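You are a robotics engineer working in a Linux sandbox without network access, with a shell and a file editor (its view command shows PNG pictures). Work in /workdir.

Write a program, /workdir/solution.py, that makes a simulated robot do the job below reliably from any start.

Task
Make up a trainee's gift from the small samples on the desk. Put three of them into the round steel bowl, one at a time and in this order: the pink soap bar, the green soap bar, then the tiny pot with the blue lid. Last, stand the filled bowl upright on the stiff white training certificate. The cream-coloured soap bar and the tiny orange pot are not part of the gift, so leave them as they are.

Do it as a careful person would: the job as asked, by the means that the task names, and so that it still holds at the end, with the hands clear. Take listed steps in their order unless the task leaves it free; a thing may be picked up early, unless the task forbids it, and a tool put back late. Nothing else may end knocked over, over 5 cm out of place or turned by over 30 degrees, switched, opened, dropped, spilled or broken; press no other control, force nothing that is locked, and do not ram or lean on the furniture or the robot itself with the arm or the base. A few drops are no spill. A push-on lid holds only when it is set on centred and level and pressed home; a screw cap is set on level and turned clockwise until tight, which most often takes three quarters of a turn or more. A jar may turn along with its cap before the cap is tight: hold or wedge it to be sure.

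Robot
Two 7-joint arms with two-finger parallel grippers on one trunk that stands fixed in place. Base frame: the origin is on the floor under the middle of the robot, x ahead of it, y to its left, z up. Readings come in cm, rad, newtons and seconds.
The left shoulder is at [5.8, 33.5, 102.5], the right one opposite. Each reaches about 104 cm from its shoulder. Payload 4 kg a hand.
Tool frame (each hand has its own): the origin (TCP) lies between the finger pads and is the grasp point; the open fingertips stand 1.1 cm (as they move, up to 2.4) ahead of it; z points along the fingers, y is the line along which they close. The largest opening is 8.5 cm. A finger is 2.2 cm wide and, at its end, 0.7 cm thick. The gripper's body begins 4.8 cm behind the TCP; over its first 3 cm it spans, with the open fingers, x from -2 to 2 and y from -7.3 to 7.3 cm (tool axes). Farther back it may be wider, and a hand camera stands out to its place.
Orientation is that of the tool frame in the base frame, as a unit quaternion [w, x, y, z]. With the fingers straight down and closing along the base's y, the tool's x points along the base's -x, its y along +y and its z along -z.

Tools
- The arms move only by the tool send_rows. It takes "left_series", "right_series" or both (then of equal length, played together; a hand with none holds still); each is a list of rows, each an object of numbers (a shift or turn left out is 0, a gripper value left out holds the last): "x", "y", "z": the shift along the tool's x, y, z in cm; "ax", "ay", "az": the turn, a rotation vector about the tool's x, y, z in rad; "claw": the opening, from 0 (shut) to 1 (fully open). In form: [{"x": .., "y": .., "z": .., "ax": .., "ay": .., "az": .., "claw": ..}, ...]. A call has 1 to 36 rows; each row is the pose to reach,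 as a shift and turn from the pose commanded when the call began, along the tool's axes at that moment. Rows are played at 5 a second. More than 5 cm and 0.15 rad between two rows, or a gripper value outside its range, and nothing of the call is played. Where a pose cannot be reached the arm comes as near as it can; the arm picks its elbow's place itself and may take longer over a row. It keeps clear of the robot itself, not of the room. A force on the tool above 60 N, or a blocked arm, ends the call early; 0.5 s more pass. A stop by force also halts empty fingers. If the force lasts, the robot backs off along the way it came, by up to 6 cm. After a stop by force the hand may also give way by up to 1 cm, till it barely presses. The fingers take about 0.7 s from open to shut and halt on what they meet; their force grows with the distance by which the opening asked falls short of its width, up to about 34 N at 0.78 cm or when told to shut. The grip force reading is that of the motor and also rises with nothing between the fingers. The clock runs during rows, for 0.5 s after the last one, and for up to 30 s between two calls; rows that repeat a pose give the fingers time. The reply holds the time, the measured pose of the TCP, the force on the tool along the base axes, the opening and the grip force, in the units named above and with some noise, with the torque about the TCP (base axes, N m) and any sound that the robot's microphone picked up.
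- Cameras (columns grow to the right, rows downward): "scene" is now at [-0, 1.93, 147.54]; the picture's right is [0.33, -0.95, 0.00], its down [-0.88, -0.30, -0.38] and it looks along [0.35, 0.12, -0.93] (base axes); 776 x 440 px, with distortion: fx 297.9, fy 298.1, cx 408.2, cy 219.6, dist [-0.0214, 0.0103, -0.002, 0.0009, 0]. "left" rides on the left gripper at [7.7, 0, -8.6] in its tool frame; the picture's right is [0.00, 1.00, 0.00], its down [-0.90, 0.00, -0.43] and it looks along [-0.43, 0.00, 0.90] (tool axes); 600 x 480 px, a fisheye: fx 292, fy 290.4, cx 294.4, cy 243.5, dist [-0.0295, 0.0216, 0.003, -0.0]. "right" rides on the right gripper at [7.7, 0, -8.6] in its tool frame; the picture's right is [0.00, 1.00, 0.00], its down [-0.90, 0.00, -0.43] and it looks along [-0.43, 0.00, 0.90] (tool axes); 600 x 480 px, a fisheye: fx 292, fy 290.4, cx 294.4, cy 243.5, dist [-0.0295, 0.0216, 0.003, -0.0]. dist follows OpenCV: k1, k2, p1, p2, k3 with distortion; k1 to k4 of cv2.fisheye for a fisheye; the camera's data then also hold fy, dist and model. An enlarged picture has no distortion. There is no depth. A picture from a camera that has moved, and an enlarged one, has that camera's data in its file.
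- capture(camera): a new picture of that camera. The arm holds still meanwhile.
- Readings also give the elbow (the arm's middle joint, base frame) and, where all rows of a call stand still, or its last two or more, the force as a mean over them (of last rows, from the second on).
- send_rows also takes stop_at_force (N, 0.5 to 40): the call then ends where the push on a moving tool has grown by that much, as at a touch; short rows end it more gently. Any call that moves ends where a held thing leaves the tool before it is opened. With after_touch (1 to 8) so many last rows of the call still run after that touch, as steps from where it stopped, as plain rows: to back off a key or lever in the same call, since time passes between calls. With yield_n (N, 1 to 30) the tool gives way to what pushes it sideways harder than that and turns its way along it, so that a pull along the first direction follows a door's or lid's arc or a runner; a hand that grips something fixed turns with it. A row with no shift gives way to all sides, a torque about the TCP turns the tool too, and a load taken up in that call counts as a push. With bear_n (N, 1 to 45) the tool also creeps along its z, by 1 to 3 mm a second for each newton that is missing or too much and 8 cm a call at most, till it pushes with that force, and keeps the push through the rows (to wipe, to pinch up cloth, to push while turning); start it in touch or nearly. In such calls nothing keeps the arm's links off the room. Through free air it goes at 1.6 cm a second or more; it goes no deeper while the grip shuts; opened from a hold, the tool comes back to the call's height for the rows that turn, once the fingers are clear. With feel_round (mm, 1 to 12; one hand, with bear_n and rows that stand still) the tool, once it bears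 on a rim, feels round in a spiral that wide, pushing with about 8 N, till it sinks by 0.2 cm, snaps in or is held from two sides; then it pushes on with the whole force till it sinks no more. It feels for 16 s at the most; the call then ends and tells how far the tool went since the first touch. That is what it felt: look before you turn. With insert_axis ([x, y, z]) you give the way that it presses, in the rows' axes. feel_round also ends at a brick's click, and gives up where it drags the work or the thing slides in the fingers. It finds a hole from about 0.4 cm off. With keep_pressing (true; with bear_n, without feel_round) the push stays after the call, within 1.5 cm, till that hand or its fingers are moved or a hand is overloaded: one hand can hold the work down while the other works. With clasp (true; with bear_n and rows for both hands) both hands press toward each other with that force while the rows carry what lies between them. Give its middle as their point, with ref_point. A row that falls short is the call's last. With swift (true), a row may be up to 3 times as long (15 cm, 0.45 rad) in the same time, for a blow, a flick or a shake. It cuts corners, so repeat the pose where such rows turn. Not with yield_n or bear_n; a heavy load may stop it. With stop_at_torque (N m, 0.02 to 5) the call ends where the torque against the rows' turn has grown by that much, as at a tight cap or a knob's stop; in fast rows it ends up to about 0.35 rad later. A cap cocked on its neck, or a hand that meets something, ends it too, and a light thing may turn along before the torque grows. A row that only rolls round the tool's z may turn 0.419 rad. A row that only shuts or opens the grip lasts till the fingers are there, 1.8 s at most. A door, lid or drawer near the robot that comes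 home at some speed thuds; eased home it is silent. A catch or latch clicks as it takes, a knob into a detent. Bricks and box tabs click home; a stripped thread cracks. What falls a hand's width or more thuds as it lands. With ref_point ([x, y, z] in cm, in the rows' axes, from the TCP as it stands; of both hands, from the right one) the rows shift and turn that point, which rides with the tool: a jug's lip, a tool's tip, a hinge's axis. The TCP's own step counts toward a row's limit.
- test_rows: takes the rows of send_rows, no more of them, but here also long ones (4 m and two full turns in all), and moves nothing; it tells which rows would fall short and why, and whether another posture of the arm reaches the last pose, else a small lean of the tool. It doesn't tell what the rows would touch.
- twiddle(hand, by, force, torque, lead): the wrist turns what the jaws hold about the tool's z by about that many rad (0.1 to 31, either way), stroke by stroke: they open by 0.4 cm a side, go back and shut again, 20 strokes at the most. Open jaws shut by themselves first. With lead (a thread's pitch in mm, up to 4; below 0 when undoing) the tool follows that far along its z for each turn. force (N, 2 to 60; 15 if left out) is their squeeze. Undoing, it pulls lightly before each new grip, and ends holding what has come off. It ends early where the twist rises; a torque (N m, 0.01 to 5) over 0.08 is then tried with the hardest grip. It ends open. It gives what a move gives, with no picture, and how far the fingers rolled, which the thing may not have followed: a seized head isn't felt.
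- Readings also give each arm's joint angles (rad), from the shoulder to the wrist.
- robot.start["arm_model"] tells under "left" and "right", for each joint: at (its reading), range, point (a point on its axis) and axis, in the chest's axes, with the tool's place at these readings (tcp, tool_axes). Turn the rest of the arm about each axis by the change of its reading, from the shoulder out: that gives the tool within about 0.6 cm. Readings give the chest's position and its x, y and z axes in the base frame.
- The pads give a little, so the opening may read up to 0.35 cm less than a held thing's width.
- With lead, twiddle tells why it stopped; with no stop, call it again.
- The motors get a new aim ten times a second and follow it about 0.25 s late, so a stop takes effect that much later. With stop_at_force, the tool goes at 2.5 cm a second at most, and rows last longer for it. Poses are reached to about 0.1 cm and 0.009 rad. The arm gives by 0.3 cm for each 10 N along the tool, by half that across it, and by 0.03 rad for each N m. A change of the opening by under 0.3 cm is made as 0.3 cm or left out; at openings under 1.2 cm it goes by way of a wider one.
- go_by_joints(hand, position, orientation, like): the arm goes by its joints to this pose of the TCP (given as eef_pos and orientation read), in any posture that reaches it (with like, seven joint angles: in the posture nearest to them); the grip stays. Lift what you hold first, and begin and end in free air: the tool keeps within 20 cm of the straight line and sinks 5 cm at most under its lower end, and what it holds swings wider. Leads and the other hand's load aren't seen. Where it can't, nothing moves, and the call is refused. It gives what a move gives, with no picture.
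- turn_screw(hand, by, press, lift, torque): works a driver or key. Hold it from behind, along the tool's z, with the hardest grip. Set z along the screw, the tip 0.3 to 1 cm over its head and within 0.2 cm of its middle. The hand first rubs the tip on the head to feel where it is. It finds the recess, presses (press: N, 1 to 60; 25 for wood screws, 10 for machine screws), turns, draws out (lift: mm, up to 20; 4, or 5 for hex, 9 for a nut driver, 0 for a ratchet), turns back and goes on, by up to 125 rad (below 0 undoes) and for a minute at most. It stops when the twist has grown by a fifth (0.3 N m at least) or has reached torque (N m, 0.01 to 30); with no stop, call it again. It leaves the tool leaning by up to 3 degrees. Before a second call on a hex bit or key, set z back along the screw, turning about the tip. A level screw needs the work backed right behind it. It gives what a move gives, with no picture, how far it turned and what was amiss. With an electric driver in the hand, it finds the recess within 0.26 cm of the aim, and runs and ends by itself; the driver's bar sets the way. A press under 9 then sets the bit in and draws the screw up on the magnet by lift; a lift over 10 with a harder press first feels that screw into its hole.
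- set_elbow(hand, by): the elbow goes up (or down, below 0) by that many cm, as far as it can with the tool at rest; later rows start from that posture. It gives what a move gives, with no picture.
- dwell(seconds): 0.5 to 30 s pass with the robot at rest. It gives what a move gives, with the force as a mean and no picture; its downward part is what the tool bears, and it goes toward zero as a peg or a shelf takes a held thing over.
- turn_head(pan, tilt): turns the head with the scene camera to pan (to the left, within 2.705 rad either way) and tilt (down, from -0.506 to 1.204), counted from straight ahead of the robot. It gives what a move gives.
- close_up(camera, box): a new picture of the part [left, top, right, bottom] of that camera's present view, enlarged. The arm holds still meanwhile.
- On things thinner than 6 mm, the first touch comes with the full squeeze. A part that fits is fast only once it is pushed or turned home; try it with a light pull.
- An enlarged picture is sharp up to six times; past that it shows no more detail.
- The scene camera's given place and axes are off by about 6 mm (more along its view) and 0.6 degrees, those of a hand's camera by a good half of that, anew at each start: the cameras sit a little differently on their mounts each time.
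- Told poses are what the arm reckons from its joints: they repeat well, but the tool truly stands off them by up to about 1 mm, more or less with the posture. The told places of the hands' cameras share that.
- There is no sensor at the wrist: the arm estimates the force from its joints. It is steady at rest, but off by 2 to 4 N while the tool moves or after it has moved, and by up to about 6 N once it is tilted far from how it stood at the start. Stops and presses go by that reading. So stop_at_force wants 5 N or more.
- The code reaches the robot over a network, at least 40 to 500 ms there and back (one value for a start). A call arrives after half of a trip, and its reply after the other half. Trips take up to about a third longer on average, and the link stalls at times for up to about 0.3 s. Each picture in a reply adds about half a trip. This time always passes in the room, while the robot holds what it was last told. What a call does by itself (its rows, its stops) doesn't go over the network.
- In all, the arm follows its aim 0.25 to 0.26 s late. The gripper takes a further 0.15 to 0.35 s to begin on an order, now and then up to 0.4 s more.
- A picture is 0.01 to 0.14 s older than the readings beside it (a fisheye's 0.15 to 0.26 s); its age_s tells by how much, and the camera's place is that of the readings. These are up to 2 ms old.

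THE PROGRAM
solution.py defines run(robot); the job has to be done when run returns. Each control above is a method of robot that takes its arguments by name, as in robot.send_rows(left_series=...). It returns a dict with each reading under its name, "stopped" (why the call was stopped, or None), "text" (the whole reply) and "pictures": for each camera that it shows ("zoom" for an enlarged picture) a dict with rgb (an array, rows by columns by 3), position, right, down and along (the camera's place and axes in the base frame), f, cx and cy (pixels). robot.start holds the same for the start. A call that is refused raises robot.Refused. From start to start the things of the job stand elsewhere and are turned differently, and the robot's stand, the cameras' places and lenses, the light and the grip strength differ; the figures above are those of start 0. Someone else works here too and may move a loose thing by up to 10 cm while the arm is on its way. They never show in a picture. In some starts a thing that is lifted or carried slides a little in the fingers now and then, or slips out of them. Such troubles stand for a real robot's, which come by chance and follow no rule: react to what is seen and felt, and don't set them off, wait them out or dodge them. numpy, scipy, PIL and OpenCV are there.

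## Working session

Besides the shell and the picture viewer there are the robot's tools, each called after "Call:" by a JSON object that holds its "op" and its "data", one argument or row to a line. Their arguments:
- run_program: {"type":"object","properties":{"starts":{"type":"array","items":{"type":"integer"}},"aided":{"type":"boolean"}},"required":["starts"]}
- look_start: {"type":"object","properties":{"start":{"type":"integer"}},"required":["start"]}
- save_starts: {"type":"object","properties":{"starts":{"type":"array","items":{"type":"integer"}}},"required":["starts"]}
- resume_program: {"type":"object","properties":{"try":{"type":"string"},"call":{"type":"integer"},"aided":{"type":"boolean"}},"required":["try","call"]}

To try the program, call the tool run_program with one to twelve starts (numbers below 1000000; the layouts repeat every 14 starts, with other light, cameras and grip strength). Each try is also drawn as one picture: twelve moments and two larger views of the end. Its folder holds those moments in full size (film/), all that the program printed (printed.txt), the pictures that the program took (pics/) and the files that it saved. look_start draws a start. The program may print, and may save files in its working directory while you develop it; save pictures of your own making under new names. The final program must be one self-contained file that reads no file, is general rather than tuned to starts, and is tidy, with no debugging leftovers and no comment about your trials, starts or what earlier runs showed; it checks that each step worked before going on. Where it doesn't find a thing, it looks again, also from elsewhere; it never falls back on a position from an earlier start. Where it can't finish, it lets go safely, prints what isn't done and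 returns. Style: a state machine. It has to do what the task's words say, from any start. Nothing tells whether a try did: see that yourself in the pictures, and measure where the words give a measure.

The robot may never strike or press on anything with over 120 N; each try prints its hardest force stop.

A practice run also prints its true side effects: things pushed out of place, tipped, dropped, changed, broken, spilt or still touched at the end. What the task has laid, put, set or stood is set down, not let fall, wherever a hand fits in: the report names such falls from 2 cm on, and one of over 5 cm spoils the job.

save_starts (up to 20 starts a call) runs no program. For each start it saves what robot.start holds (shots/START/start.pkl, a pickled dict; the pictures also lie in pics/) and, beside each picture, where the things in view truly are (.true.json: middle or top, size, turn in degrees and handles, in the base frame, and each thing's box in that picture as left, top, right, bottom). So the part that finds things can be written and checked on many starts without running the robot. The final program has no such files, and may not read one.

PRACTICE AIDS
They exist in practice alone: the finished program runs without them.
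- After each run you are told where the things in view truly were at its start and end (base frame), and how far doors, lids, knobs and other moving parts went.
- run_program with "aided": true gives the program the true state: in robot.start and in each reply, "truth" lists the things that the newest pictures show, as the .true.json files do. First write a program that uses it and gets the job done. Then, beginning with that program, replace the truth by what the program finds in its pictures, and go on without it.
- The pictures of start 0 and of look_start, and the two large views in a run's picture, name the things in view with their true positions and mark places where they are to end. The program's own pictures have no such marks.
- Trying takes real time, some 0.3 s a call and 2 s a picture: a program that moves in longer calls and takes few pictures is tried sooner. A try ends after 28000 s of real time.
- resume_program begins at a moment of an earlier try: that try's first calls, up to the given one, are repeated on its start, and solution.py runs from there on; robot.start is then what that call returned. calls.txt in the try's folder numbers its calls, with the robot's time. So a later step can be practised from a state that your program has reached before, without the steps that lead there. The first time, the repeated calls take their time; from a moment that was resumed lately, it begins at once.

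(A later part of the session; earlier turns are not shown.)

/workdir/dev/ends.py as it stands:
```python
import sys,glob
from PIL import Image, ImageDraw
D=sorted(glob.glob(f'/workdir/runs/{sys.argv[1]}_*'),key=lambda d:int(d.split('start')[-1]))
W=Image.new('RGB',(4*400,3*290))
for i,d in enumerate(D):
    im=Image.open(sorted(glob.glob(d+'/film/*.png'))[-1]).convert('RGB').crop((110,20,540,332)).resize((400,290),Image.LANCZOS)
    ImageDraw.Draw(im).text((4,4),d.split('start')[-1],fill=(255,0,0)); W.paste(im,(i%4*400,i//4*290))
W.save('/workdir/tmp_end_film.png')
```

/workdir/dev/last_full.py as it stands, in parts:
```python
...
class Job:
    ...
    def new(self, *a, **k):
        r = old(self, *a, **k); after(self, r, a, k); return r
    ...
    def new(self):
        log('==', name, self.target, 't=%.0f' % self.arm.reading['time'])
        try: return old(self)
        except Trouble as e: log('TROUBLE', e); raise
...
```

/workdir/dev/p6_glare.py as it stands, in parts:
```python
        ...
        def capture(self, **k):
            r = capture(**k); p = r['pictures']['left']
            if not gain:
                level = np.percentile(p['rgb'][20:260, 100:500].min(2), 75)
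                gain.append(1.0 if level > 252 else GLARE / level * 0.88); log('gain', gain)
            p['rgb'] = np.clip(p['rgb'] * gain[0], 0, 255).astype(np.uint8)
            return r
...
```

Call:
{"op": "run_program", "data": {
  "starts": [438506,805447,257572,353907,313868,551113,640364,436231,559348,708897,880864,408855]
}}

```text
start 438506: the program ran to its end; ended at 293 s after 140 calls; force stops 0; side effects: none; picture: runs/038_start438506/film.png
truly, at the start (base frame, cm): unstamped soap bar middle [54.6, -6.2, 76.2], turned -91.0 degrees; steel wash bowl middle [51.3, 16.0, 78.8], turned 92.0 degrees; unstamped soap bar middle [68.0, 4.0, 76.2], turned 90.0 degrees; sample pot middle [68.0, 14.0, 76.4], turned 90.0 degrees; certificate holder middle [30.2, 0.4, 75.2], turned 88.0 degrees; toner box lid middle [29.2, -29.8, 87.2], turned to 4.6 degrees (shut 0.0, open 130.0); toner box middle [28.8, -29.8, 80.6], turned 92.0 degrees; new toner cartridge middle [28.8, -29.8, 79.4], turned 92.0 degrees; large white wrapping sheet middle [62.2, 25.5, 75.0], its own corners [[76.6, -13.1, 75.0], [83.7, 60.6, 75.0], [47.8, 64.1, 75.1], [40.7, -9.6, 75.0]], 100% lying open
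truly, at the end (base frame, cm): unstamped soap bar middle [35.4, 1.7, 77.6], turned -62.0 degrees; steel wash bowl middle [31.2, 0.4, 79.3], turned 113.0 degrees; unstamped soap bar middle [30.8, -3.4, 77.6], turned -149.0 degrees; sample pot middle [29.2, 5.2, 77.8], turned -133.0 degrees; certificate holder middle [30.7, 0.4, 75.2], turned 88.0 degrees; toner box lid middle [29.2, -29.8, 87.2], turned to 4.6 degrees (shut 0.0, open 130.0); large white wrapping sheet middle [62.5, 25.9, 75.0], its own corners [[77.3, -12.5, 75.0], [83.6, 61.2, 75.0], [47.7, 64.3, 75.1], [41.4, -9.4, 75.0]], 100% lying open; sample pot middle [71.5, 26.8, 76.4], turned 91.0 degrees; toner box middle [28.8, -29.8, 80.6], turned 92.0 degrees; new toner cartridge middle [28.8, -29.8, 79.4], turned 92.0 degrees; unstamped soap bar middle [57.1, 44.4, 76.2], turned 91.0 degrees
truly, parts that move: toner box lid turns from 0 (shut) to 130 (open) degrees: 4.6 at the start, 4.6 to 4.6 on the way, 4.6 at the end
carry_bowl: the steel bowl has slipped out of the fingers
carry_bowl: the steel bowl has slipped out of the fingers
carry_bowl: the steel bowl has slipped out of the fingers
The gift is made up and stands on the certificate.

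start 805447: the program ran to its end; ended at 219 s after 120 calls; force stops 0; side effects: none; picture: runs/038_start805447/film.png
truly, at the start (base frame, cm): unstamped soap bar middle [62.0, -0.9, 76.2], turned 9.0 degrees; steel wash bowl middle [56.3, 23.4, 78.8], turned -173.0 degrees; unstamped soap bar middle [73.0, 4.0, 76.2], turned 90.0 degrees; sample pot middle [73.0, 14.0, 76.4], turned 90.0 degrees; certificate holder middle [31.4, 6.8, 75.2], turned -94.0 degrees; toner box lid middle [34.2, -29.8, 87.2], turned to 4.6 degrees (shut 0.0, open 130.0); large white wrapping sheet middle [67.2, 25.5, 75.0], its own corners [[81.6, -13.1, 75.0], [88.7, 60.6, 75.0], [52.8, 64.1, 75.1], [45.7, -9.6, 75.0]], 100% lying open; toner box middle [33.8, -29.8, 80.6], turned 92.0 degrees; unstamped soap bar middle [62.0, 44.0, 76.2], turned 90.0 degrees; new toner cartridge middle [33.8, -29.8, 79.4], turned 92.0 degrees; green folder middle [41.2, 49.5, 75.5], its own corners [[48.9, 36.2, 75.3], [49.8, 62.2, 75.5], [33.5, 62.8, 75.5], [32.6, 36.8, 75.4]], 100% lying open; wrapping paper offcut middle [65.0, -21.2, 75.0], its own corners [[79.1, -31.1, 75.0], [80.7, -14.2, 75.0], [50.9, -11.3, 75.0], [49.3, -28.2, 75.0]], 100% lying open; sample pot middle [76.0, 26.0, 76.4], turned 90.0 degrees; red board folder middle [41.6, 54.5, 75.2], turned 87.0 degrees
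truly, at the end (base frame, cm): unstamped soap bar middle [31.4, 10.7, 77.6], turned 0.0 degrees; steel wash bowl middle [31.7, 6.9, 79.3], turned 180.0 degrees; unstamped soap bar middle [32.6, 3.5, 77.6], turned 92.0 degrees; sample pot middle [37.5, 6.4, 77.8], turned 106.0 degrees; certificate holder middle [31.4, 6.8, 75.2], turned -94.0 degrees; toner box lid middle [34.2, -29.8, 87.2], turned to 4.6 degrees (shut 0.0, open 130.0); large white wrapping sheet middle [67.2, 25.5, 75.0], its own corners [[81.6, -13.1, 75.0], [88.7, 60.6, 75.0], [52.8, 64.0, 75.1], [45.7, -9.6, 75.0]], 100% lying open; toner box middle [33.8, -29.8, 80.6], turned 92.0 degrees; sample pot middle [76.0, 26.0, 76.4], turned 90.0 degrees; new toner cartridge middle [33.8, -29.8, 79.4], turned 92.0 degrees; unstamped soap bar middle [62.0, 44.0, 76.2], turned 90.0 degrees
truly, parts that move: toner box lid turns from 0 (shut) to 130 (open) degrees: 4.6 at the start, 4.6 to 4.6 on the way, 4.6 at the end
carry_sample: the pink soap bar has slipped out of the fingers
carry_bowl: the steel bowl has slipped out of the fingers
The gift is made up and stands on the certificate.

start 257572: the program ran to its end; ended at 181 s after 97 calls; force stops 0; side effects: none; picture: runs/038_start257572/film.png
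truly, at the start (base frame, cm): unstamped soap bar middle [60.0, -6.0, 76.2], turned 90.0 degrees; steel wash bowl middle [55.0, 25.0, 78.8], turned 90.0 degrees; unstamped soap bar middle [68.0, 4.0, 76.2], turned 90.0 degrees; sample pot middle [68.0, 14.0, 76.4], turned 90.0 degrees; certificate holder middle [30.8, 3.9, 75.2], turned 91.0 degrees; toner box lid middle [29.2, -29.8, 87.2], turned to 4.6 degrees (shut 0.0, open 130.0); unstamped soap bar middle [57.0, 44.0, 76.2], turned 90.0 degrees; large white wrapping sheet middle [62.2, 25.5, 75.0], its own corners [[76.6, -13.0, 75.0], [83.6, 60.6, 75.0], [47.8, 64.1, 75.1], [40.7, -9.6, 75.0]], 100% lying open; wrapping paper offcut middle [60.0, -21.2, 75.0], its own corners [[74.1, -31.1, 75.0], [75.8, -14.1, 75.0], [45.9, -11.3, 75.0], [44.3, -28.2, 75.0]], 100% lying open; toner box middle [28.8, -29.8, 80.6], turned 92.0 degrees; new toner cartridge middle [28.8, -29.8, 79.4], turned 92.0 degrees; green folder middle [36.2, 49.5, 75.5], its own corners [[43.9, 36.2, 75.3], [44.8, 62.2, 75.5], [28.4, 62.8, 75.5], [27.5, 36.8, 75.4]], 100% lying open; sample pot middle [71.0, 26.0, 76.4], turned 90.0 degrees; red board folder middle [36.6, 54.5, 75.2], turned 87.0 degrees
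truly, at the end (base frame, cm): unstamped soap bar middle [34.3, 3.1, 77.6], turned 78.0 degrees; steel wash bowl middle [30.6, 3.8, 79.3], turned 88.0 degrees; unstamped soap bar middle [27.6, 5.8, 77.6], turned 168.0 degrees; sample pot middle [27.9, -0.7, 77.8], turned -17.0 degrees; certificate holder middle [30.8, 3.7, 75.2], turned 91.0 degrees; toner box lid middle [29.2, -29.8, 87.2], turned to 4.6 degrees (shut 0.0, open 130.0); large white wrapping sheet middle [62.2, 25.5, 75.0], its own corners [[76.6, -13.0, 75.0], [83.6, 60.6, 75.0], [47.8, 64.1, 75.1], [40.7, -9.6, 75.0]], 100% lying open; sample pot middle [71.0, 26.0, 76.4], turned 90.0 degrees; toner box middle [28.8, -29.8, 80.6], turned 92.0 degrees; new toner cartridge middle [28.8, -29.8, 79.4], turned 92.0 degrees; unstamped soap bar middle [57.0, 44.0, 76.2], turned 90.0 degrees
truly, parts that move: toner box lid turns from 0 (shut) to 130 (open) degrees: 4.6 at the start, 4.6 to 4.6 on the way, 4.6 at the end
The gift is made up and stands on the certificate.

start 353907: the program ran to its end; ended at 243 s after 107 calls; force stops 0; side effects: none; picture: runs/038_start353907/film.png
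truly, at the start (base frame, cm): unstamped soap bar middle [61.7, 1.9, 76.2], turned 19.0 degrees; steel wash bowl middle [60.0, 25.0, 78.8], turned 90.0 degrees; unstamped soap bar middle [73.0, 4.0, 76.2], turned 90.0 degrees; sample pot middle [73.0, 14.0, 76.4], turned 90.0 degrees; certificate holder middle [35.7, 16.2, 75.3], turned 166.0 degrees; toner box lid middle [34.2, -29.8, 87.2], turned to 4.6 degrees (shut 0.0, open 130.0); toner box middle [33.8, -29.8, 80.6], turned 92.0 degrees; new toner cartridge middle [33.8, -29.8, 79.4], turned 92.0 degrees; wrapping paper offcut middle [65.0, -21.2, 75.0], its own corners [[79.1, -31.1, 75.0], [80.7, -14.2, 75.0], [50.9, -11.3, 75.0], [49.3, -28.2, 75.0]], 100% lying open; green folder middle [41.2, 49.5, 75.5], its own corners [[48.9, 36.2, 75.3], [49.8, 62.2, 75.5], [33.5, 62.8, 75.5], [32.6, 36.8, 75.4]], 100% lying open; unstamped soap bar middle [62.0, 44.0, 76.2], turned 90.0 degrees
truly, at the end (base frame, cm): unstamped soap bar middle [34.5, 18.7, 77.6], turned 37.0 degrees; steel wash bowl middle [36.5, 15.8, 79.3], turned 95.0 degrees; unstamped soap bar middle [39.4, 13.3, 77.6], turned 127.0 degrees; sample pot middle [34.9, 10.2, 77.8], turned -16.0 degrees; certificate holder middle [35.7, 16.1, 75.2], turned 166.0 degrees; toner box lid middle [34.2, -29.8, 87.2], turned to 4.6 degrees (shut 0.0, open 130.0); large white wrapping sheet middle [67.2, 25.5, 75.0], its own corners [[81.6, -13.1, 75.0], [88.7, 60.6, 75.0], [52.8, 64.1, 75.1], [45.7, -9.6, 75.0]], 100% lying open; toner box middle [33.8, -29.8, 80.6], turned 92.0 degrees; new toner cartridge middle [33.8, -29.8, 79.4], turned 92.0 degrees; sample pot middle [76.0, 26.0, 76.4], turned 90.0 degrees; unstamped soap bar middle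 [62.0, 44.0, 76.2], turned 90.0 degrees
truly, parts that move: toner box lid turns from 0 (shut) to 130 (open) degrees: 4.6 at the start, 4.6 to 4.6 on the way, 4.6 at the end
carry_sample: the green soap bar has slipped out of the fingers
The gift is made up and stands on the certificate.

start 313868: the program ran to its end; ended at 196 s after 92 calls; force stops 0; side effects: none; picture: runs/038_start313868/film.png
truly, at the start (base frame, cm): unstamped soap bar middle [56.6, 6.3, 76.2], turned 129.0 degrees; steel wash bowl middle [52.4, 28.1, 78.8], turned 86.0 degrees; unstamped soap bar middle [68.0, 9.0, 76.2], turned 90.0 degrees; sample pot middle [68.0, 19.0, 76.4], turned 90.0 degrees; certificate holder middle [32.8, 22.5, 75.2], turned -94.0 degrees; toner box lid middle [29.2, -24.8, 87.2], turned to 4.6 degrees (shut 0.0, open 130.0); unstamped soap bar middle [57.0, 49.0, 76.2], turned 90.0 degrees; green folder middle [36.2, 54.5, 75.5], its own corners [[43.9, 41.2, 75.3], [44.8, 67.2, 75.5], [28.4, 67.8, 75.5], [27.5, 41.8, 75.4]], 100% lying open; large white wrapping sheet middle [62.2, 30.5, 75.0], its own corners [[76.6, -8.0, 75.0], [83.6, 65.6, 75.0], [47.8, 69.1, 75.1], [40.7, -4.6, 75.0]], 100% lying open; red board folder middle [36.6, 59.5, 75.2], turned 87.0 degrees; toner box middle [28.8, -24.8, 80.6], turned 92.0 degrees; new toner cartridge middle [28.8, -24.8, 79.4], turned 92.0 degrees; sample pot middle [71.0, 31.0, 76.4], turned 90.0 degrees
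truly, at the end (base frame, cm): unstamped soap bar middle [36.4, 26.1, 77.6], turned 144.0 degrees; steel wash bowl middle [33.7, 22.8, 79.3], turned 92.0 degrees; unstamped soap bar middle [32.4, 19.5, 77.6], turned -130.0 degrees; sample pot middle [39.2, 20.0, 77.8], turned 50.0 degrees; certificate holder middle [32.8, 22.4, 75.2], turned -94.0 degrees; toner box lid middle [29.2, -24.8, 87.2], turned to 4.6 degrees (shut 0.0, open 130.0); large white wrapping sheet middle [62.2, 30.5, 75.0], its own corners [[76.6, -8.0, 75.0], [83.6, 65.6, 75.0], [47.8, 69.1, 75.1], [40.7, -4.6, 75.0]], 100% lying open; sample pot middle [71.0, 31.0, 76.4], turned 90.0 degrees; toner box middle [28.8, -24.8, 80.6], turned 92.0 degrees; new toner cartridge middle [28.8, -24.8, 79.4], turned 92.0 degrees
truly, parts that move: toner box lid turns from 0 (shut) to 130 (open) degrees: 4.6 at the start, 4.6 to 4.6 on the way, 4.6 at the end
The gift is made up and stands on the certificate.

start 551113: the program ran to its end; ended at 176 s after 93 calls; force stops 0; side effects: none; picture: runs/038_start551113/film.png
truly, at the start (base frame, cm): unstamped soap bar middle [61.9, -1.7, 76.2], turned 177.0 degrees; steel wash bowl middle [60.0, 30.0, 78.8], turned 90.0 degrees; unstamped soap bar middle [73.0, 9.0, 76.2], turned 90.0 degrees; sample pot middle [73.0, 19.0, 76.4], turned 90.0 degrees; certificate holder middle [37.3, 16.4, 75.3], turned -81.0 degrees; toner box lid middle [34.2, -24.8, 87.2], turned to 4.6 degrees (shut 0.0, open 130.0); toner box middle [33.8, -24.8, 80.6], turned 92.0 degrees; new toner cartridge middle [33.8, -24.8, 79.4], turned 92.0 degrees; green folder middle [41.2, 54.5, 75.5], its own corners [[48.9, 41.2, 75.3], [49.8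, 67.2, 75.5], [33.5, 67.8, 75.5], [32.6, 41.8, 75.4]], 100% lying open; unstamped soap bar middle [62.0, 49.0, 76.2], turned 90.0 degrees; wrapping paper offcut middle [65.0, -16.2, 75.0], its own corners [[79.1, -26.1, 75.0], [80.7, -9.2, 75.0], [50.9, -6.3, 75.0], [49.3, -23.2, 75.0]], 100% lying open; red board folder middle [41.6, 59.5, 75.2], turned 87.0 degrees; large white wrapping sheet middle [67.2, 30.5, 75.0], its own corners [[81.6, -8.1, 75.0], [88.7, 65.6, 75.0], [52.8, 69.1, 75.1], [45.7, -4.6, 75.0]], 100% lying open; sample pot middle [76.0, 31.0, 76.4], turned 90.0 degrees
truly, at the end (base frame, cm): unstamped soap bar middle [38.8, 20.6, 77.6], turned 163.0 degrees; steel wash bowl middle [37.8, 17.0, 79.3], turned 97.0 degrees; unstamped soap bar middle [36.4, 13.7, 77.6], turned 74.0 degrees; sample pot middle [42.8, 14.7, 77.8], turned 79.0 degrees; certificate holder middle [37.4, 16.3, 75.3], turned -81.0 degrees; toner box lid middle [34.2, -24.8, 87.2], turned to 4.6 degrees (shut 0.0, open 130.0); large white wrapping sheet middle [67.2, 30.5, 75.0], its own corners [[81.6, -8.1, 75.0], [88.7, 65.6, 75.0], [52.8, 69.1, 75.1], [45.7, -4.6, 75.0]], 100% lying open; toner box middle [33.8, -24.8, 80.6], turned 92.0 degrees; sample pot middle [76.0, 31.0, 76.4], turned 90.0 degrees; new toner cartridge middle [33.8, -24.8, 79.4], turned 92.0 degrees
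truly, parts that move: toner box lid turns from 0 (shut) to 130 (open) degrees: 4.6 at the start, 4.6 to 4.6 on the way, 4.6 at the end
The gift is made up and stands on the certificate.

start 640364: the program ran to its end; ended at 240 s after 108 calls; force stops 0; side effects: none; picture: runs/038_start640364/film.png
truly, at the start (base frame, cm): unstamped soap bar middle [52.9, -7.4, 76.2], turned -179.0 degrees; steel wash bowl middle [50.8, 25.0, 78.8], turned -98.0 degrees; unstamped soap bar middle [73.0, 4.0, 76.2], turned 90.0 degrees; sample pot middle [73.0, 14.0, 76.4], turned 90.0 degrees; certificate holder middle [38.0, 0.8, 75.2], turned -95.0 degrees; toner box lid middle [34.2, -29.8, 87.2], turned to 4.6 degrees (shut 0.0, open 130.0); large white wrapping sheet middle [67.2, 25.5, 75.0], its own corners [[81.6, -13.1, 75.0], [88.7, 60.6, 75.0], [52.8, 64.1, 75.1], [45.7, -9.6, 75.0]], 100% lying open; unstamped soap bar middle [62.0, 44.0, 76.2], turned 90.0 degrees; green folder middle [41.2, 49.5, 75.5], its own corners [[48.9, 36.2, 75.3], [49.8, 62.2, 75.5], [33.5, 62.8, 75.5], [32.6, 36.8, 75.4]], 100% lying open; toner box middle [33.8, -29.8, 80.6], turned 92.0 degrees; new toner cartridge middle [33.8, -29.8, 79.4], turned 92.0 degrees; red board folder middle [41.6, 54.5, 75.2], turned 87.0 degrees; sample pot middle [76.0, 26.0, 76.4], turned 90.0 degrees; wrapping paper offcut middle [65.0, -21.2, 75.0], its own corners [[79.1, -31.1, 75.0], [80.7, -14.2, 75.0], [50.9, -11.3, 75.0], [49.3, -28.2, 75.0]], 100% lying open
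truly, at the end (base frame, cm): unstamped soap bar middle [36.8, 4.5, 77.6], turned -176.0 degrees; steel wash bowl middle [37.3, 0.9, 79.3], turned -103.0 degrees; unstamped soap bar middle [36.7, -2.7, 77.6], turned 94.0 degrees; sample pot middle [41.9, -1.7, 77.8], turned 87.0 degrees; certificate holder middle [38.0, 0.7, 75.2], turned -95.0 degrees; toner box lid middle [34.2, -29.8, 87.2], turned to 4.6 degrees (shut 0.0, open 130.0); large white wrapping sheet middle [67.2, 25.5, 75.0], its own corners [[81.6, -13.1, 75.0], [88.7, 60.6, 75.0], [52.8, 64.1, 75.1], [45.7, -9.6, 75.0]], 100% lying open; toner box middle [33.8, -29.8, 80.6], turned 92.0 degrees; new toner cartridge middle [33.8, -29.8, 79.4], turned 92.0 degrees; sample pot middle [76.0, 26.0, 76.4], turned 90.0 degrees; unstamped soap bar middle [62.0, 44.0, 76.2], turned 90.0 degrees
truly, parts that move: toner box lid turns from 0 (shut) to 130 (open) degrees: 4.6 at the start, 4.6 to 4.6 on the way, 4.6 at the end
carry_sample: the green soap bar has slipped out of the fingers
The gift is made up and stands on the certificate.

start 436231: the program ran to its end; ended at 182 s after 100 calls; force stops 0; side effects: none; picture: runs/038_start436231/film.png
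truly, at the start (base frame, cm): unstamped soap bar middle [69.2, -1.8, 76.2], turned 145.0 degrees; steel wash bowl middle [60.0, 30.0, 78.8], turned 90.0 degrees; unstamped soap bar middle [73.0, 9.0, 76.2], turned 90.0 degrees; sample pot middle [73.0, 19.0, 76.4], turned 90.0 degrees; certificate holder middle [33.9, 10.8, 75.2], turned -105.0 degrees; toner box lid middle [34.2, -24.8, 87.2], turned to 4.6 degrees (shut 0.0, open 130.0); large white wrapping sheet middle [67.2, 30.5, 75.0], its own corners [[81.6, -8.1, 75.0], [88.7, 65.6, 75.0], [52.8, 69.1, 75.1], [45.7, -4.6, 75.0]], 100% lying open; toner box middle [33.8, -24.8, 80.6], turned 92.0 degrees; unstamped soap bar middle [62.0, 49.0, 76.2], turned 90.0 degrees; green folder middle [41.2, 54.5, 75.5], its own corners [[48.9, 41.2, 75.3], [49.8, 67.2, 75.5], [33.5, 67.8, 75.5], [32.6, 41.8, 75.4]], 100% lying open; new toner cartridge middle [33.8, -24.8, 79.4], turned 92.0 degrees; red board folder middle [41.6, 59.5, 75.2], turned 87.0 degrees; sample pot middle [76.0, 31.0, 76.4], turned 90.0 degrees
truly, at the end (base frame, cm): unstamped soap bar middle [37.0, 13.7, 77.6], turned 148.0 degrees; steel wash bowl middle [34.3, 10.9, 79.3], turned 92.0 degrees; unstamped soap bar middle [33.3, 7.4, 77.6], turned 58.0 degrees; sample pot middle [30.4, 12.4, 77.8], turned 84.0 degrees; certificate holder middle [34.0, 10.7, 75.2], turned -106.0 degrees; toner box lid middle [34.2, -24.8, 87.2], turned to 4.6 degrees (shut 0.0, open 130.0); large white wrapping sheet middle [67.2, 30.5, 75.0], its own corners [[81.6, -8.0, 75.0], [88.7, 65.6, 75.0], [52.8, 69.1, 75.1], [45.7, -4.6, 75.0]], 100% lying open; toner box middle [33.8, -24.8, 80.6], turned 92.0 degrees; sample pot middle [76.0, 31.0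, 76.4], turned 90.0 degrees; new toner cartridge middle [33.8, -24.8, 79.4], turned 92.0 degrees
truly, parts that move: toner box lid turns from 0 (shut) to 130 (open) degrees: 4.6 at the start, 4.6 to 4.6 on the way, 4.6 at the end
The gift is made up and stands on the certificate.

start 559348: the program ran to its end; ended at 210 s after 95 calls; force stops 0; side effects: none; picture: runs/038_start559348/film.png
truly, at the start (base frame, cm): unstamped soap bar middle [63.0, -5.8, 76.2], turned -150.0 degrees; steel wash bowl middle [55.0, 25.0, 78.8], turned 90.0 degrees; unstamped soap bar middle [68.0, 4.0, 76.2], turned 90.0 degrees; sample pot middle [68.0, 14.0, 76.4], turned 90.0 degrees; certificate holder middle [29.9, 10.3, 75.3], turned -69.0 degrees; toner box lid middle [29.2, -29.8, 87.2], turned to 4.6 degrees (shut 0.0, open 130.0); toner box middle [28.8, -29.8, 80.6], turned 92.0 degrees; new toner cartridge middle [28.8, -29.8, 79.4], turned 92.0 degrees
truly, at the end (base frame, cm): unstamped soap bar middle [28.2, 13.3, 77.6], turned -146.0 degrees; steel wash bowl middle [30.5, 10.0, 79.3], turned 95.0 degrees; unstamped soap bar middle [33.2, 8.2, 77.6], turned 124.0 degrees; sample pot middle [27.3, 5.5, 77.8], turned -20.0 degrees; certificate holder middle [29.9, 10.2, 75.3], turned -69.0 degrees; toner box lid middle [29.2, -29.8, 87.2], turned to 4.6 degrees (shut 0.0, open 130.0); large white wrapping sheet middle [62.2, 25.5, 75.0], its own corners [[76.6, -13.0, 75.0], [83.6, 60.6, 75.0], [47.8, 64.1, 75.1], [40.7, -9.6, 75.0]], 100% lying open; sample pot middle [71.0, 26.0, 76.4], turned 90.0 degrees; toner box middle [28.8, -29.8, 80.6], turned 92.0 degrees; new toner cartridge middle [28.8, -29.8, 79.4], turned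 92.0 degrees; unstamped soap bar middle [57.0, 44.0, 76.2], turned 90.0 degrees
truly, parts that move: toner box lid turns from 0 (shut) to 130 (open) degrees: 4.6 at the start, 4.6 to 4.6 on the way, 4.6 at the end
The gift is made up and stands on the certificate.

start 708897: the program ran to its end; ended at 192 s after 99 calls; force stops 0; side effects: none; picture: runs/038_start708897/film.png
truly, at the start (base frame, cm): unstamped soap bar middle [64.8, -6.7, 76.2], turned 83.0 degrees; steel wash bowl middle [55.0, 25.0, 78.8], turned 90.0 degrees; unstamped soap bar middle [68.0, 4.0, 76.2], turned 90.0 degrees; sample pot middle [68.0, 14.0, 76.4], turned 90.0 degrees; certificate holder middle [30.7, 1.1, 75.3], turned 98.0 degrees; unstamped soap bar middle [57.0, 44.0, 76.2], turned 90.0 degrees; toner box lid middle [29.2, -29.8, 87.2], turned to 4.6 degrees (shut 0.0, open 130.0); large white wrapping sheet middle [62.2, 25.5, 75.0], its own corners [[76.6, -13.1, 75.0], [83.7, 60.6, 75.0], [47.8, 64.1, 75.1], [40.7, -9.6, 75.0]], 100% lying open; green folder middle [36.2, 49.5, 75.5], its own corners [[43.9, 36.2, 75.3], [44.8, 62.2, 75.5], [28.5, 62.8, 75.5], [27.6, 36.8, 75.4]], 100% lying open; red board folder middle [36.6, 54.5, 75.2], turned 87.0 degrees; sample pot middle [71.0, 26.0, 76.4], turned 90.0 degrees; wrapping paper offcut middle [60.0, -21.2, 75.0], its own corners [[74.1, -31.1, 75.0], [75.7, -14.2, 75.0], [45.9, -11.3, 75.0], [44.3, -28.2, 75.0]], 100% lying open; toner box middle [28.8, -29.8, 80.6], turned 92.0 degrees
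truly, at the end (base frame, cm): unstamped soap bar middle [34.6, 0.0, 77.6], turned 83.0 degrees; steel wash bowl middle [31.1, 1.1, 79.3], turned 94.0 degrees; unstamped soap bar middle [27.6, 2.9, 77.6], turned 174.0 degrees; sample pot middle [28.2, -3.5, 77.8], turned -12.0 degrees; certificate holder middle [30.7, 1.0, 75.3], turned 98.0 degrees; toner box lid middle [29.2, -29.8, 87.2], turned to 4.6 degrees (shut 0.0, open 130.0); large white wrapping sheet middle [62.2, 25.5, 75.0], its own corners [[76.6, -13.1, 75.0], [83.7, 60.6, 75.0], [47.8, 64.0, 75.1], [40.7, -9.6, 75.0]], 100% lying open; sample pot middle [71.0, 26.0, 76.4], turned 90.0 degrees; toner box middle [28.8, -29.8, 80.6], turned 92.0 degrees; new toner cartridge middle [28.8, -29.8, 79.4], turned 92.0 degrees; unstamped soap bar middle [57.0, 44.0, 76.2], turned 90.0 degrees
truly, parts that move: toner box lid turns from 0 (shut) to 130 (open) degrees: 4.6 at the start, 4.6 to 4.6 on the way, 4.6 at the end
The gift is made up and stands on the certificate.

start 880864: the program ran to its end; ended at 612 s after 259 calls; force stops 0; side effects: none; picture: runs/038_start880864/film.png
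truly, at the start (base frame, cm): unstamped soap bar middle [54.6, -6.2, 76.2], turned -91.0 degrees; steel wash bowl middle [51.3, 16.0, 78.8], turned 92.0 degrees; unstamped soap bar middle [68.0, 4.0, 76.2], turned 90.0 degrees; sample pot middle [68.0, 14.0, 76.4], turned 90.0 degrees; certificate holder middle [30.2, 0.4, 75.2], turned 88.0 degrees; toner box lid middle [29.2, -29.8, 87.2], turned to 4.6 degrees (shut 0.0, open 130.0); wrapping paper offcut middle [60.0, -21.2, 75.0], its own corners [[74.1, -31.1, 75.0], [75.8, -14.1, 75.0], [45.9, -11.3, 75.0], [44.3, -28.2, 75.0]], 100% lying open; toner box middle [28.8, -29.8, 80.6], turned 92.0 degrees; new toner cartridge middle [28.8, -29.8, 79.4], turned 92.0 degrees; large white wrapping sheet middle [62.2, 25.5, 75.0], its own corners [[76.6, -13.0, 75.0], [83.6, 60.6, 75.0], [47.8, 64.1, 75.1], [40.7, -9.6, 75.0]], 100% lying open
truly, at the end (base frame, cm): unstamped soap bar middle [34.7, 0.7, 77.6], turned -81.0 degrees; steel wash bowl middle [30.7, 0.3, 79.3], turned 93.0 degrees; unstamped soap bar middle [27.1, 0.0, 77.6], turned 41.0 degrees; sample pot middle [30.0, -5.8, 77.8], turned 15.0 degrees; certificate holder middle [30.3, 0.3, 75.2], turned 88.0 degrees; toner box lid middle [29.2, -29.8, 87.2], turned to 4.6 degrees (shut 0.0, open 130.0); large white wrapping sheet middle [62.2, 25.5, 75.0], its own corners [[76.6, -13.0, 75.0], [83.6, 60.6, 75.0], [47.8, 64.1, 75.1], [40.7, -9.6, 75.0]], 100% lying open; sample pot middle [71.0, 26.0, 76.4], turned 90.0 degrees; toner box middle [28.8, -29.8, 80.6], turned 92.0 degrees; new toner cartridge middle [28.8, -29.8, 79.4], turned 92.0 degrees; unstamped soap bar middle [57.0, 44.0, 76.2], turned 90.0 degrees
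truly, parts that move: toner box lid turns from 0 (shut) to 130 (open) degrees: 4.6 at the start, 4.6 to 4.6 on the way, 4.6 at the end
set_down: the green soap bar does not come to rest at the planned height
set_down: the green soap bar does not come to rest at the planned height
set_down: the green soap bar does not come to rest at the planned height
set_down: the green soap bar does not come to rest at the planned height
set_down: the green soap bar does not come to rest at the planned height
set_down: the green soap bar does not come to rest at the planned height
set_down: the green soap bar does not come to rest at the planned height
The gift is made up and stands on the certificate.

start 408855: the program ran to its end; ended at 184 s after 96 calls; force stops 0; side effects: none; picture: runs/038_start408855/film.png
truly, at the start (base frame, cm): unstamped soap bar middle [62.0, -0.9, 76.2], turned 9.0 degrees; steel wash bowl middle [56.3, 23.4, 78.8], turned -173.0 degrees; unstamped soap bar middle [73.0, 4.0, 76.2], turned 90.0 degrees; sample pot middle [73.0, 14.0, 76.4], turned 90.0 degrees; certificate holder middle [31.4, 6.8, 75.2], turned -94.0 degrees; toner box lid middle [34.2, -29.7, 87.2], turned to 4.6 degrees (shut 0.0, open 130.0); toner box middle [33.8, -29.8, 80.6], turned 92.0 degrees; new toner cartridge middle [33.8, -29.8, 79.4], turned 92.0 degrees; large white wrapping sheet middle [67.2, 25.5, 75.0], its own corners [[81.6, -13.0, 75.0], [88.6, 60.6, 75.0], [52.8, 64.1, 75.1], [45.7, -9.6, 75.0]], 100% lying open; unstamped soap bar middle [62.0, 44.0, 76.2], turned 90.0 degrees; green folder middle [41.2, 49.5, 75.5], its own corners [[48.9, 36.2, 75.3], [49.8, 62.2, 75.5], [33.4, 62.8, 75.5], [32.5, 36.8, 75.4]], 100%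 lying open; wrapping paper offcut middle [65.0, -21.2, 75.0], its own corners [[79.1, -31.1, 75.0], [80.8, -14.1, 75.0], [50.9, -11.3, 75.0], [49.3, -28.2, 75.0]], 100% lying open; red board folder middle [41.6, 54.5, 75.2], turned 87.0 degrees; sample pot middle [76.0, 26.0, 76.4], turned 90.0 degrees
truly, at the end (base frame, cm): unstamped soap bar middle [30.3, 3.1, 77.6], turned 2.0 degrees; steel wash bowl middle [30.4, 6.9, 79.3], turned 180.0 degrees; unstamped soap bar middle [31.2, 10.5, 77.6], turned -88.0 degrees; sample pot middle [36.2, 7.7, 77.8], turned 92.0 degrees; certificate holder middle [31.4, 6.7, 75.2], turned -94.0 degrees; toner box lid middle [34.2, -29.7, 87.2], turned to 4.6 degrees (shut 0.0, open 130.0); large white wrapping sheet middle [67.2, 25.5, 75.0], its own corners [[81.6, -13.0, 75.0], [88.6, 60.6, 75.0], [52.8, 64.1, 75.1], [45.7, -9.6, 75.0]], 100% lying open; toner box middle [33.8, -29.8, 80.6], turned 92.0 degrees; sample pot middle [76.0, 26.0, 76.4], turned 90.0 degrees; new toner cartridge middle [33.8, -29.8, 79.4], turned 92.0 degrees; unstamped soap bar middle [62.0, 44.0, 76.2], turned 90.0 degrees
truly, parts that move: toner box lid turns from 0 (shut) to 130 (open) degrees: 4.6 at the start, 4.6 to 4.6 on the way, 4.6 at the end
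The gift is made up and stands on the certificate.
```

```bash
cd /workdir; python3 dev/ends.py 038; sed -n 28,100p runs/038_start880864/calls.txt | tr '\n' ';'; echo; ls runs/038_start880864/pics | head -n 60 | tr '\n' ' '; cat runs/038_start880864/printed.txt | head -n 3
```

```text
28 71.7 s send_rows;29 72.0 s capture;30 74.1 s send_rows;31 74.3 s capture;32 76.5 s send_rows;33 81.5 s send_rows;34 81.7 s capture;35 84.5 s send_rows;36 86.6 s send_rows;37 92.0 s send_rows;38 92.2 s capture;39 96.1 s send_rows;40 98.0 s send_rows;41 99.3 s send_rows;42 101.3 s send_rows;43 106.2 s send_rows;44 110.0 s send_rows;45 113.4 s send_rows;46 115.3 s send_rows;47 117.7 s send_rows;48 122.4 s go_by_joints;49 124.4 s send_rows;50 124.6 s capture;51 127.6 s send_rows;52 127.8 s capture;53 132.7 s send_rows;54 132.9 s capture;55 135.3 s send_rows;56 140.3 s send_rows;57 140.6 s capture;58 142.8 s send_rows;59 145.0 s send_rows;60 150.4 s send_rows;61 150.7 s capture;62 154.5 s send_rows;63 156.5 s send_rows;64 157.8 s send_rows;65 159.8 s send_rows;66 164.7 s send_rows;67 168.7 s send_rows;68 172.2 s send_rows;69 174.2 s send_rows;70 176.6 s send_rows;71 181.3 s go_by_joints;72 183.3 s send_rows;73 183.6 s capture;74 186.5 s send_rows;75 186.8 s capture;76 191.4 s send_rows;77 191.7 s capture;78 194.1 s send_rows;79 199.1 s send_rows;80 199.4 s capture;81 202.3 s send_rows;82 204.5 s send_rows;83 209.8 s send_rows;84 210.1 s capture;85 213.9 s send_rows;86 215.8 s send_rows;87 217.1 s send_rows;88 219.1 s send_rows;89 224.2 s send_rows;90 227.9 s send_rows;91 231.7 s send_rows;92 233.7 s send_rows;93 236.1 s send_rows;94 240.8 s go_by_joints;95 242.8 s send_rows;96 243.1 s capture;97 246.0 s send_rows;98 246.2 s capture;99 250.9 s send_rows;100 251.2 s capture;
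000_left.json 000_left.png 000_right.json 000_right.png 000_scene.json 000_scene.png 005_left.json 005_left.png 008_left.json 008_left.png 012_left.json 012_left.png 013_left.json 013_left.png 016_left.json 016_left.png 018_left.json 018_left.png 023_left.json 023_left.png 028_left.json 028_left.png 036_left.json 036_left.png 038_left.json 038_left.png 041_left.json 041_left.png 045_left.json 045_left.png 051_left.json 051_left.png 067_left.json 067_left.png 069_left.json 069_left.png 072_left.json 072_left.png 076_left.json 076_left.png 081_left.json 081_left.png 096_left.json 096_left.png 098_left.json 098_left.png 101_left.json 101_left.png 104_left.json 104_left.png 109_left.json 109_left.png 124_left.json 124_left.png 126_left.json 126_left.png 128_left.json 128_left.png 132_left.json 132_left.png set_down: the green soap bar does not come to rest at the planned height
set_down: the green soap bar does not come to rest at the planned height
set_down: the green soap bar does not come to rest at the planned height
```

View /workdir/tmp_end_film.png

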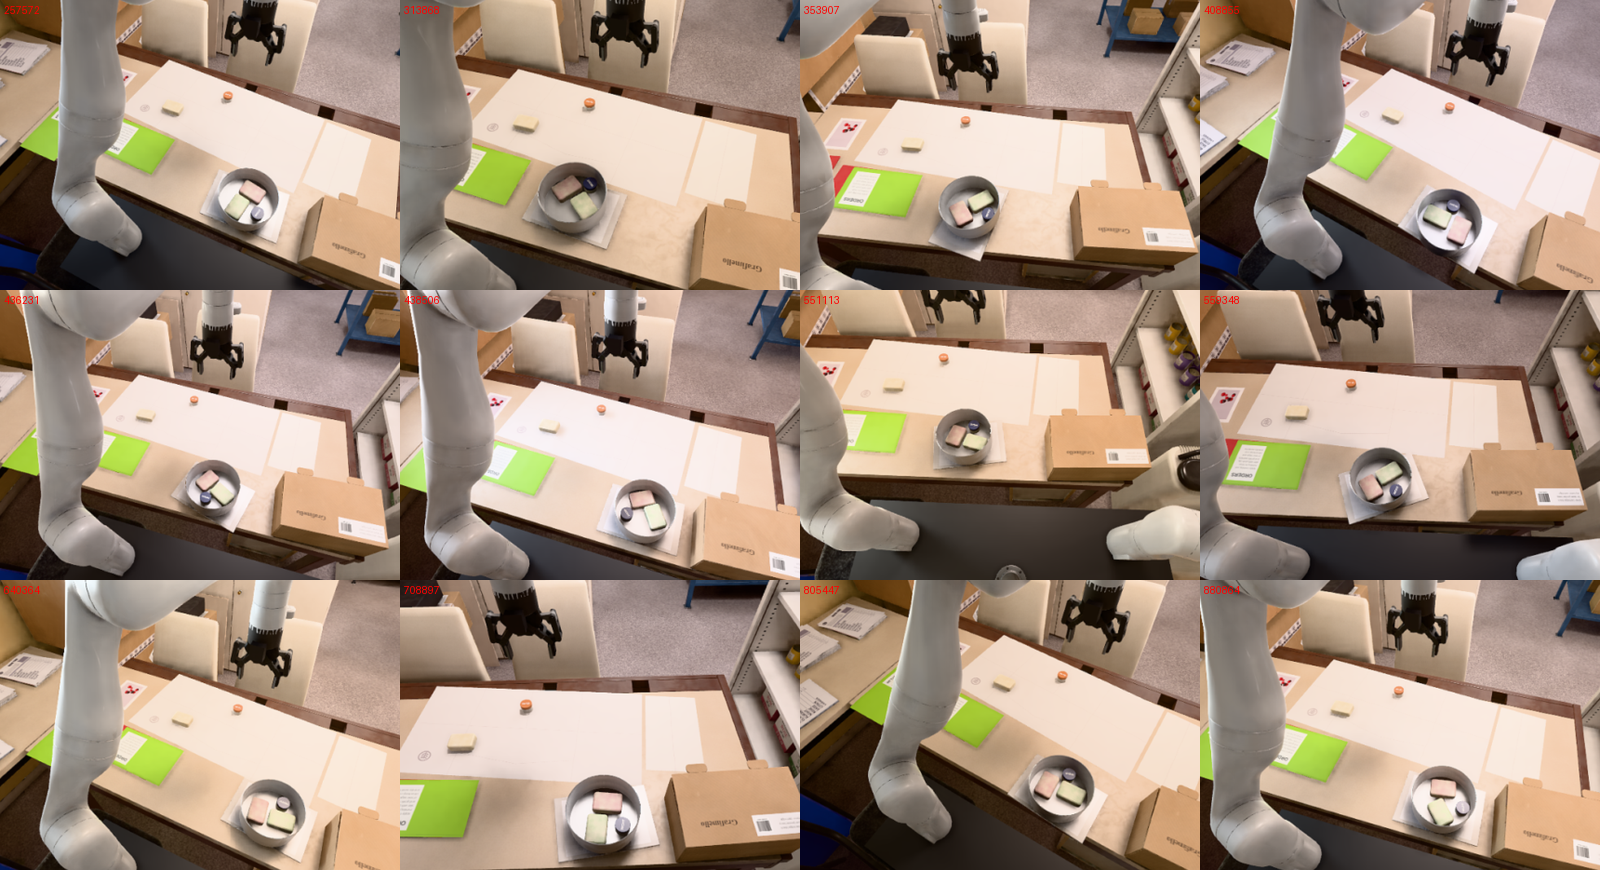

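View /workdir/runs/038_start880864/film.png

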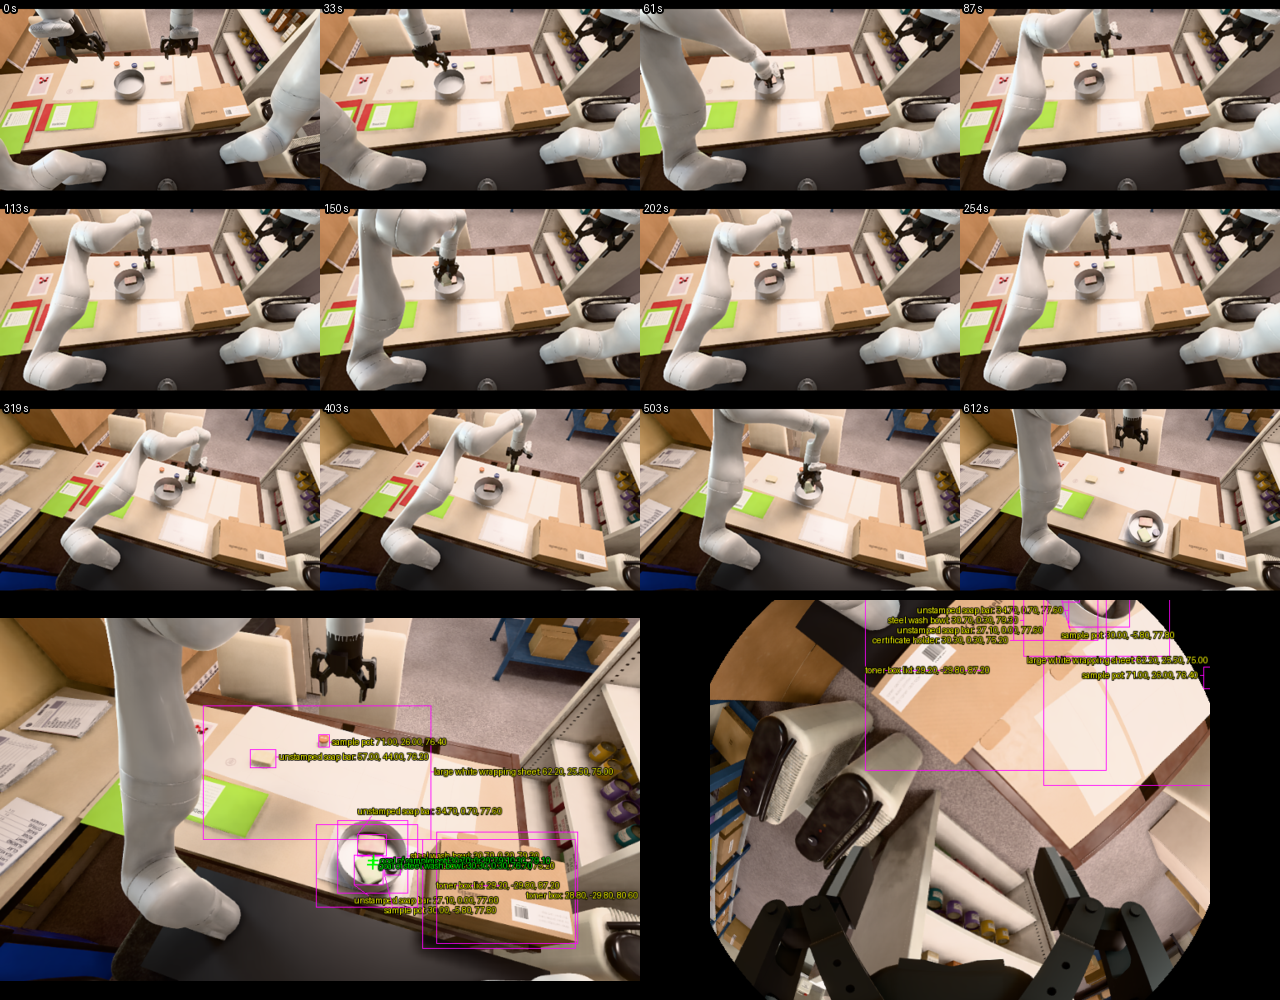

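```bash
cd /workdir; cat > solution.py <<'E'
import numpy as np
def run(robot):
    s = robot.start
    print(s['text'][:900])
    r = robot.dwell(seconds=1.0); print(r['left_eef_pos'], r['left_contact_force'], r['left_ft_torque'], r['left_grip_width'])
    robot.capture(camera='left')
    robot.close_up(camera='scene', box=[250, 130, 400, 240])
    robot.close_up(camera='right', box=[0, 0, 300, 240])
E
```

```text
(no output)
```

Call:
{"op": "resume_program", "data": {
  "try": "038_start880864",
  "call": 41
}}

```text
start 880864: the program ran to its end; ended at 102 s after 4 calls; force stops 0; side effects: soap bar is still touched; picture: runs/039_start880864/film.png
truly, at the start (base frame, cm): unstamped soap bar middle [54.6, -6.2, 76.2], turned -91.0 degrees; steel wash bowl middle [51.3, 16.0, 78.8], turned 92.0 degrees; unstamped soap bar middle [68.0, 4.0, 76.2], turned 90.0 degrees; sample pot middle [68.0, 14.0, 76.4], turned 90.0 degrees; certificate holder middle [30.2, 0.4, 75.2], turned 88.0 degrees; toner box lid middle [29.2, -29.8, 87.2], turned to 4.6 degrees (shut 0.0, open 130.0); wrapping paper offcut middle [60.0, -21.2, 75.0], its own corners [[74.1, -31.1, 75.0], [75.8, -14.1, 75.0], [45.9, -11.3, 75.0], [44.3, -28.2, 75.0]], 100% lying open; toner box middle [28.8, -29.8, 80.6], turned 92.0 degrees; new toner cartridge middle [28.8, -29.8, 79.4], turned 92.0 degrees; large white wrapping sheet middle [62.2, 25.5, 75.0], its own corners [[76.6, -13.0, 75.0], [83.6, 60.6, 75.0], [47.8, 64.1, 75.1], [40.7, -9.6, 75.0]], 100% lying open
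truly, at the end (base frame, cm): unstamped soap bar middle [55.4, 16.4, 77.1], turned -81.0 degrees; steel wash bowl middle [51.5, 15.9, 78.8], turned 92.0 degrees; unstamped soap bar middle [48.3, 17.3, 80.4], turned -152.0 degrees; sample pot middle [68.0, 14.0, 76.4], turned 90.0 degrees; certificate holder middle [30.2, 0.4, 75.2], turned 88.0 degrees; large white wrapping sheet middle [62.2, 25.5, 75.0], its own corners [[76.6, -13.0, 75.0], [83.6, 60.6, 75.0], [47.8, 64.1, 75.1], [40.7, -9.6, 75.0]], 100% lying open; sample pot middle [71.0, 26.0, 76.4], turned 90.0 degrees; unstamped soap bar middle [57.0, 44.0, 76.2], turned 90.0 degrees; toner box lid middle [29.2, -29.8, 87.2], turned to 4.6 degrees (shut 0.0, open 130.0); green folder middle [36.2, 49.5, 75.5], its own corners [[43.9, 36.2, 75.3], [44.8, 62.2, 75.5], [28.4, 62.8, 75.5], [27.5, 36.8, 75.4]], 100% lying open; toner box middle [28.8, -29.8, 80.6], turned 92.0 degrees; wrapping paper offcut middle [60.0, -21.2, 75.0], its own corners [[74.1, -31.1, 75.0], [75.8, -14.1, 75.0], [45.9, -11.3, 75.0], [44.3, -28.2, 75.0]], 100% lying open; red board folder middle [36.6, 54.5, 75.2], turned 87.0 degrees
truly, parts that move: toner box lid turns from 0 (shut) to 130 (open) degrees: 4.6 at the start, 4.6 to 4.6 on the way, 4.6 at the end
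time: 99.3
left_eef_pos: [48.52, 16.58, 81.68]
left_orientation: [-0.184, 0.95, 0.247, -0.046]
left_contact_force: [-0.1, -1.3, 0.9]
left_ft_torque: [0.25, -0.03, -0.01]
left_grip_width: 5.2
left_gripper_force: 33.8
left_joint angles: [0.763, 0.862, 0.463, 1.463, -0.119, 1.183, -0.841]
left_elbow: [29.71, 11.19, 129.62]
right_eef_pos: [36.01, -42.0, 114.03]
right_orientation: [0.0, 0.392, 0.92, 0.0]
right_contact_force: [1.1, 1.3, 0.3]
right_ft_torque: [-0.23, 0.21, -0.08]
right_grip_width: 8.52
right_gripper_force: 0.0
right_joint angles: [-0.36, -0.002, -0.063, 1.559, 0.0, 1.583, 2.632]
right_elbow: [5.7, -33.5, 144.57]
left joints allow a turn about the tool's z of: [4.712, -2.967]
chest position: [0.0, -0.0, 102.49]
chest axes: [[1.0, 0.0, 0.0], [0.0, 1.0, 0.0], [0.0, 0.0, 1.0]]
head pan, tilt: [-0.119, 1.063]
stopped in row 3 (left hand): the force on the tool changed by as much as 
[48.43, 16.6, 81.74] [0.4, -0.9, -1.3] [0.23, 0.03, 0.0] 5.2
```

```bash
cd /workdir; cp dev/solution_v28.py solution.py; ls runs/039_start880864/pics | tail -n 12; python3 - <<'E'
from PIL import Image
import glob
fs=sorted(glob.glob('/workdir/runs/039_start880864/pics/*.png'))[-3:]
print(fs)
ims=[Image.open(f).convert('RGB') for f in fs]
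ims=[i.resize((int(i.width*480/i.height),480)) for i in ims]
W=Image.new('RGB',(sum(i.width for i in ims),480));x=0
for i in ims: W.paste(i,(x,0)); x+=i.width
W.save('/workdir/tmp_a.png')
E
```

```text
058_left.json
058_left.png
059_zoom.json
059_zoom.png
060_zoom.json
060_zoom.png
['/workdir/runs/039_start880864/pics/058_left.png', '/workdir/runs/039_start880864/pics/059_zoom.png', '/workdir/runs/039_start880864/pics/060_zoom.png']
```

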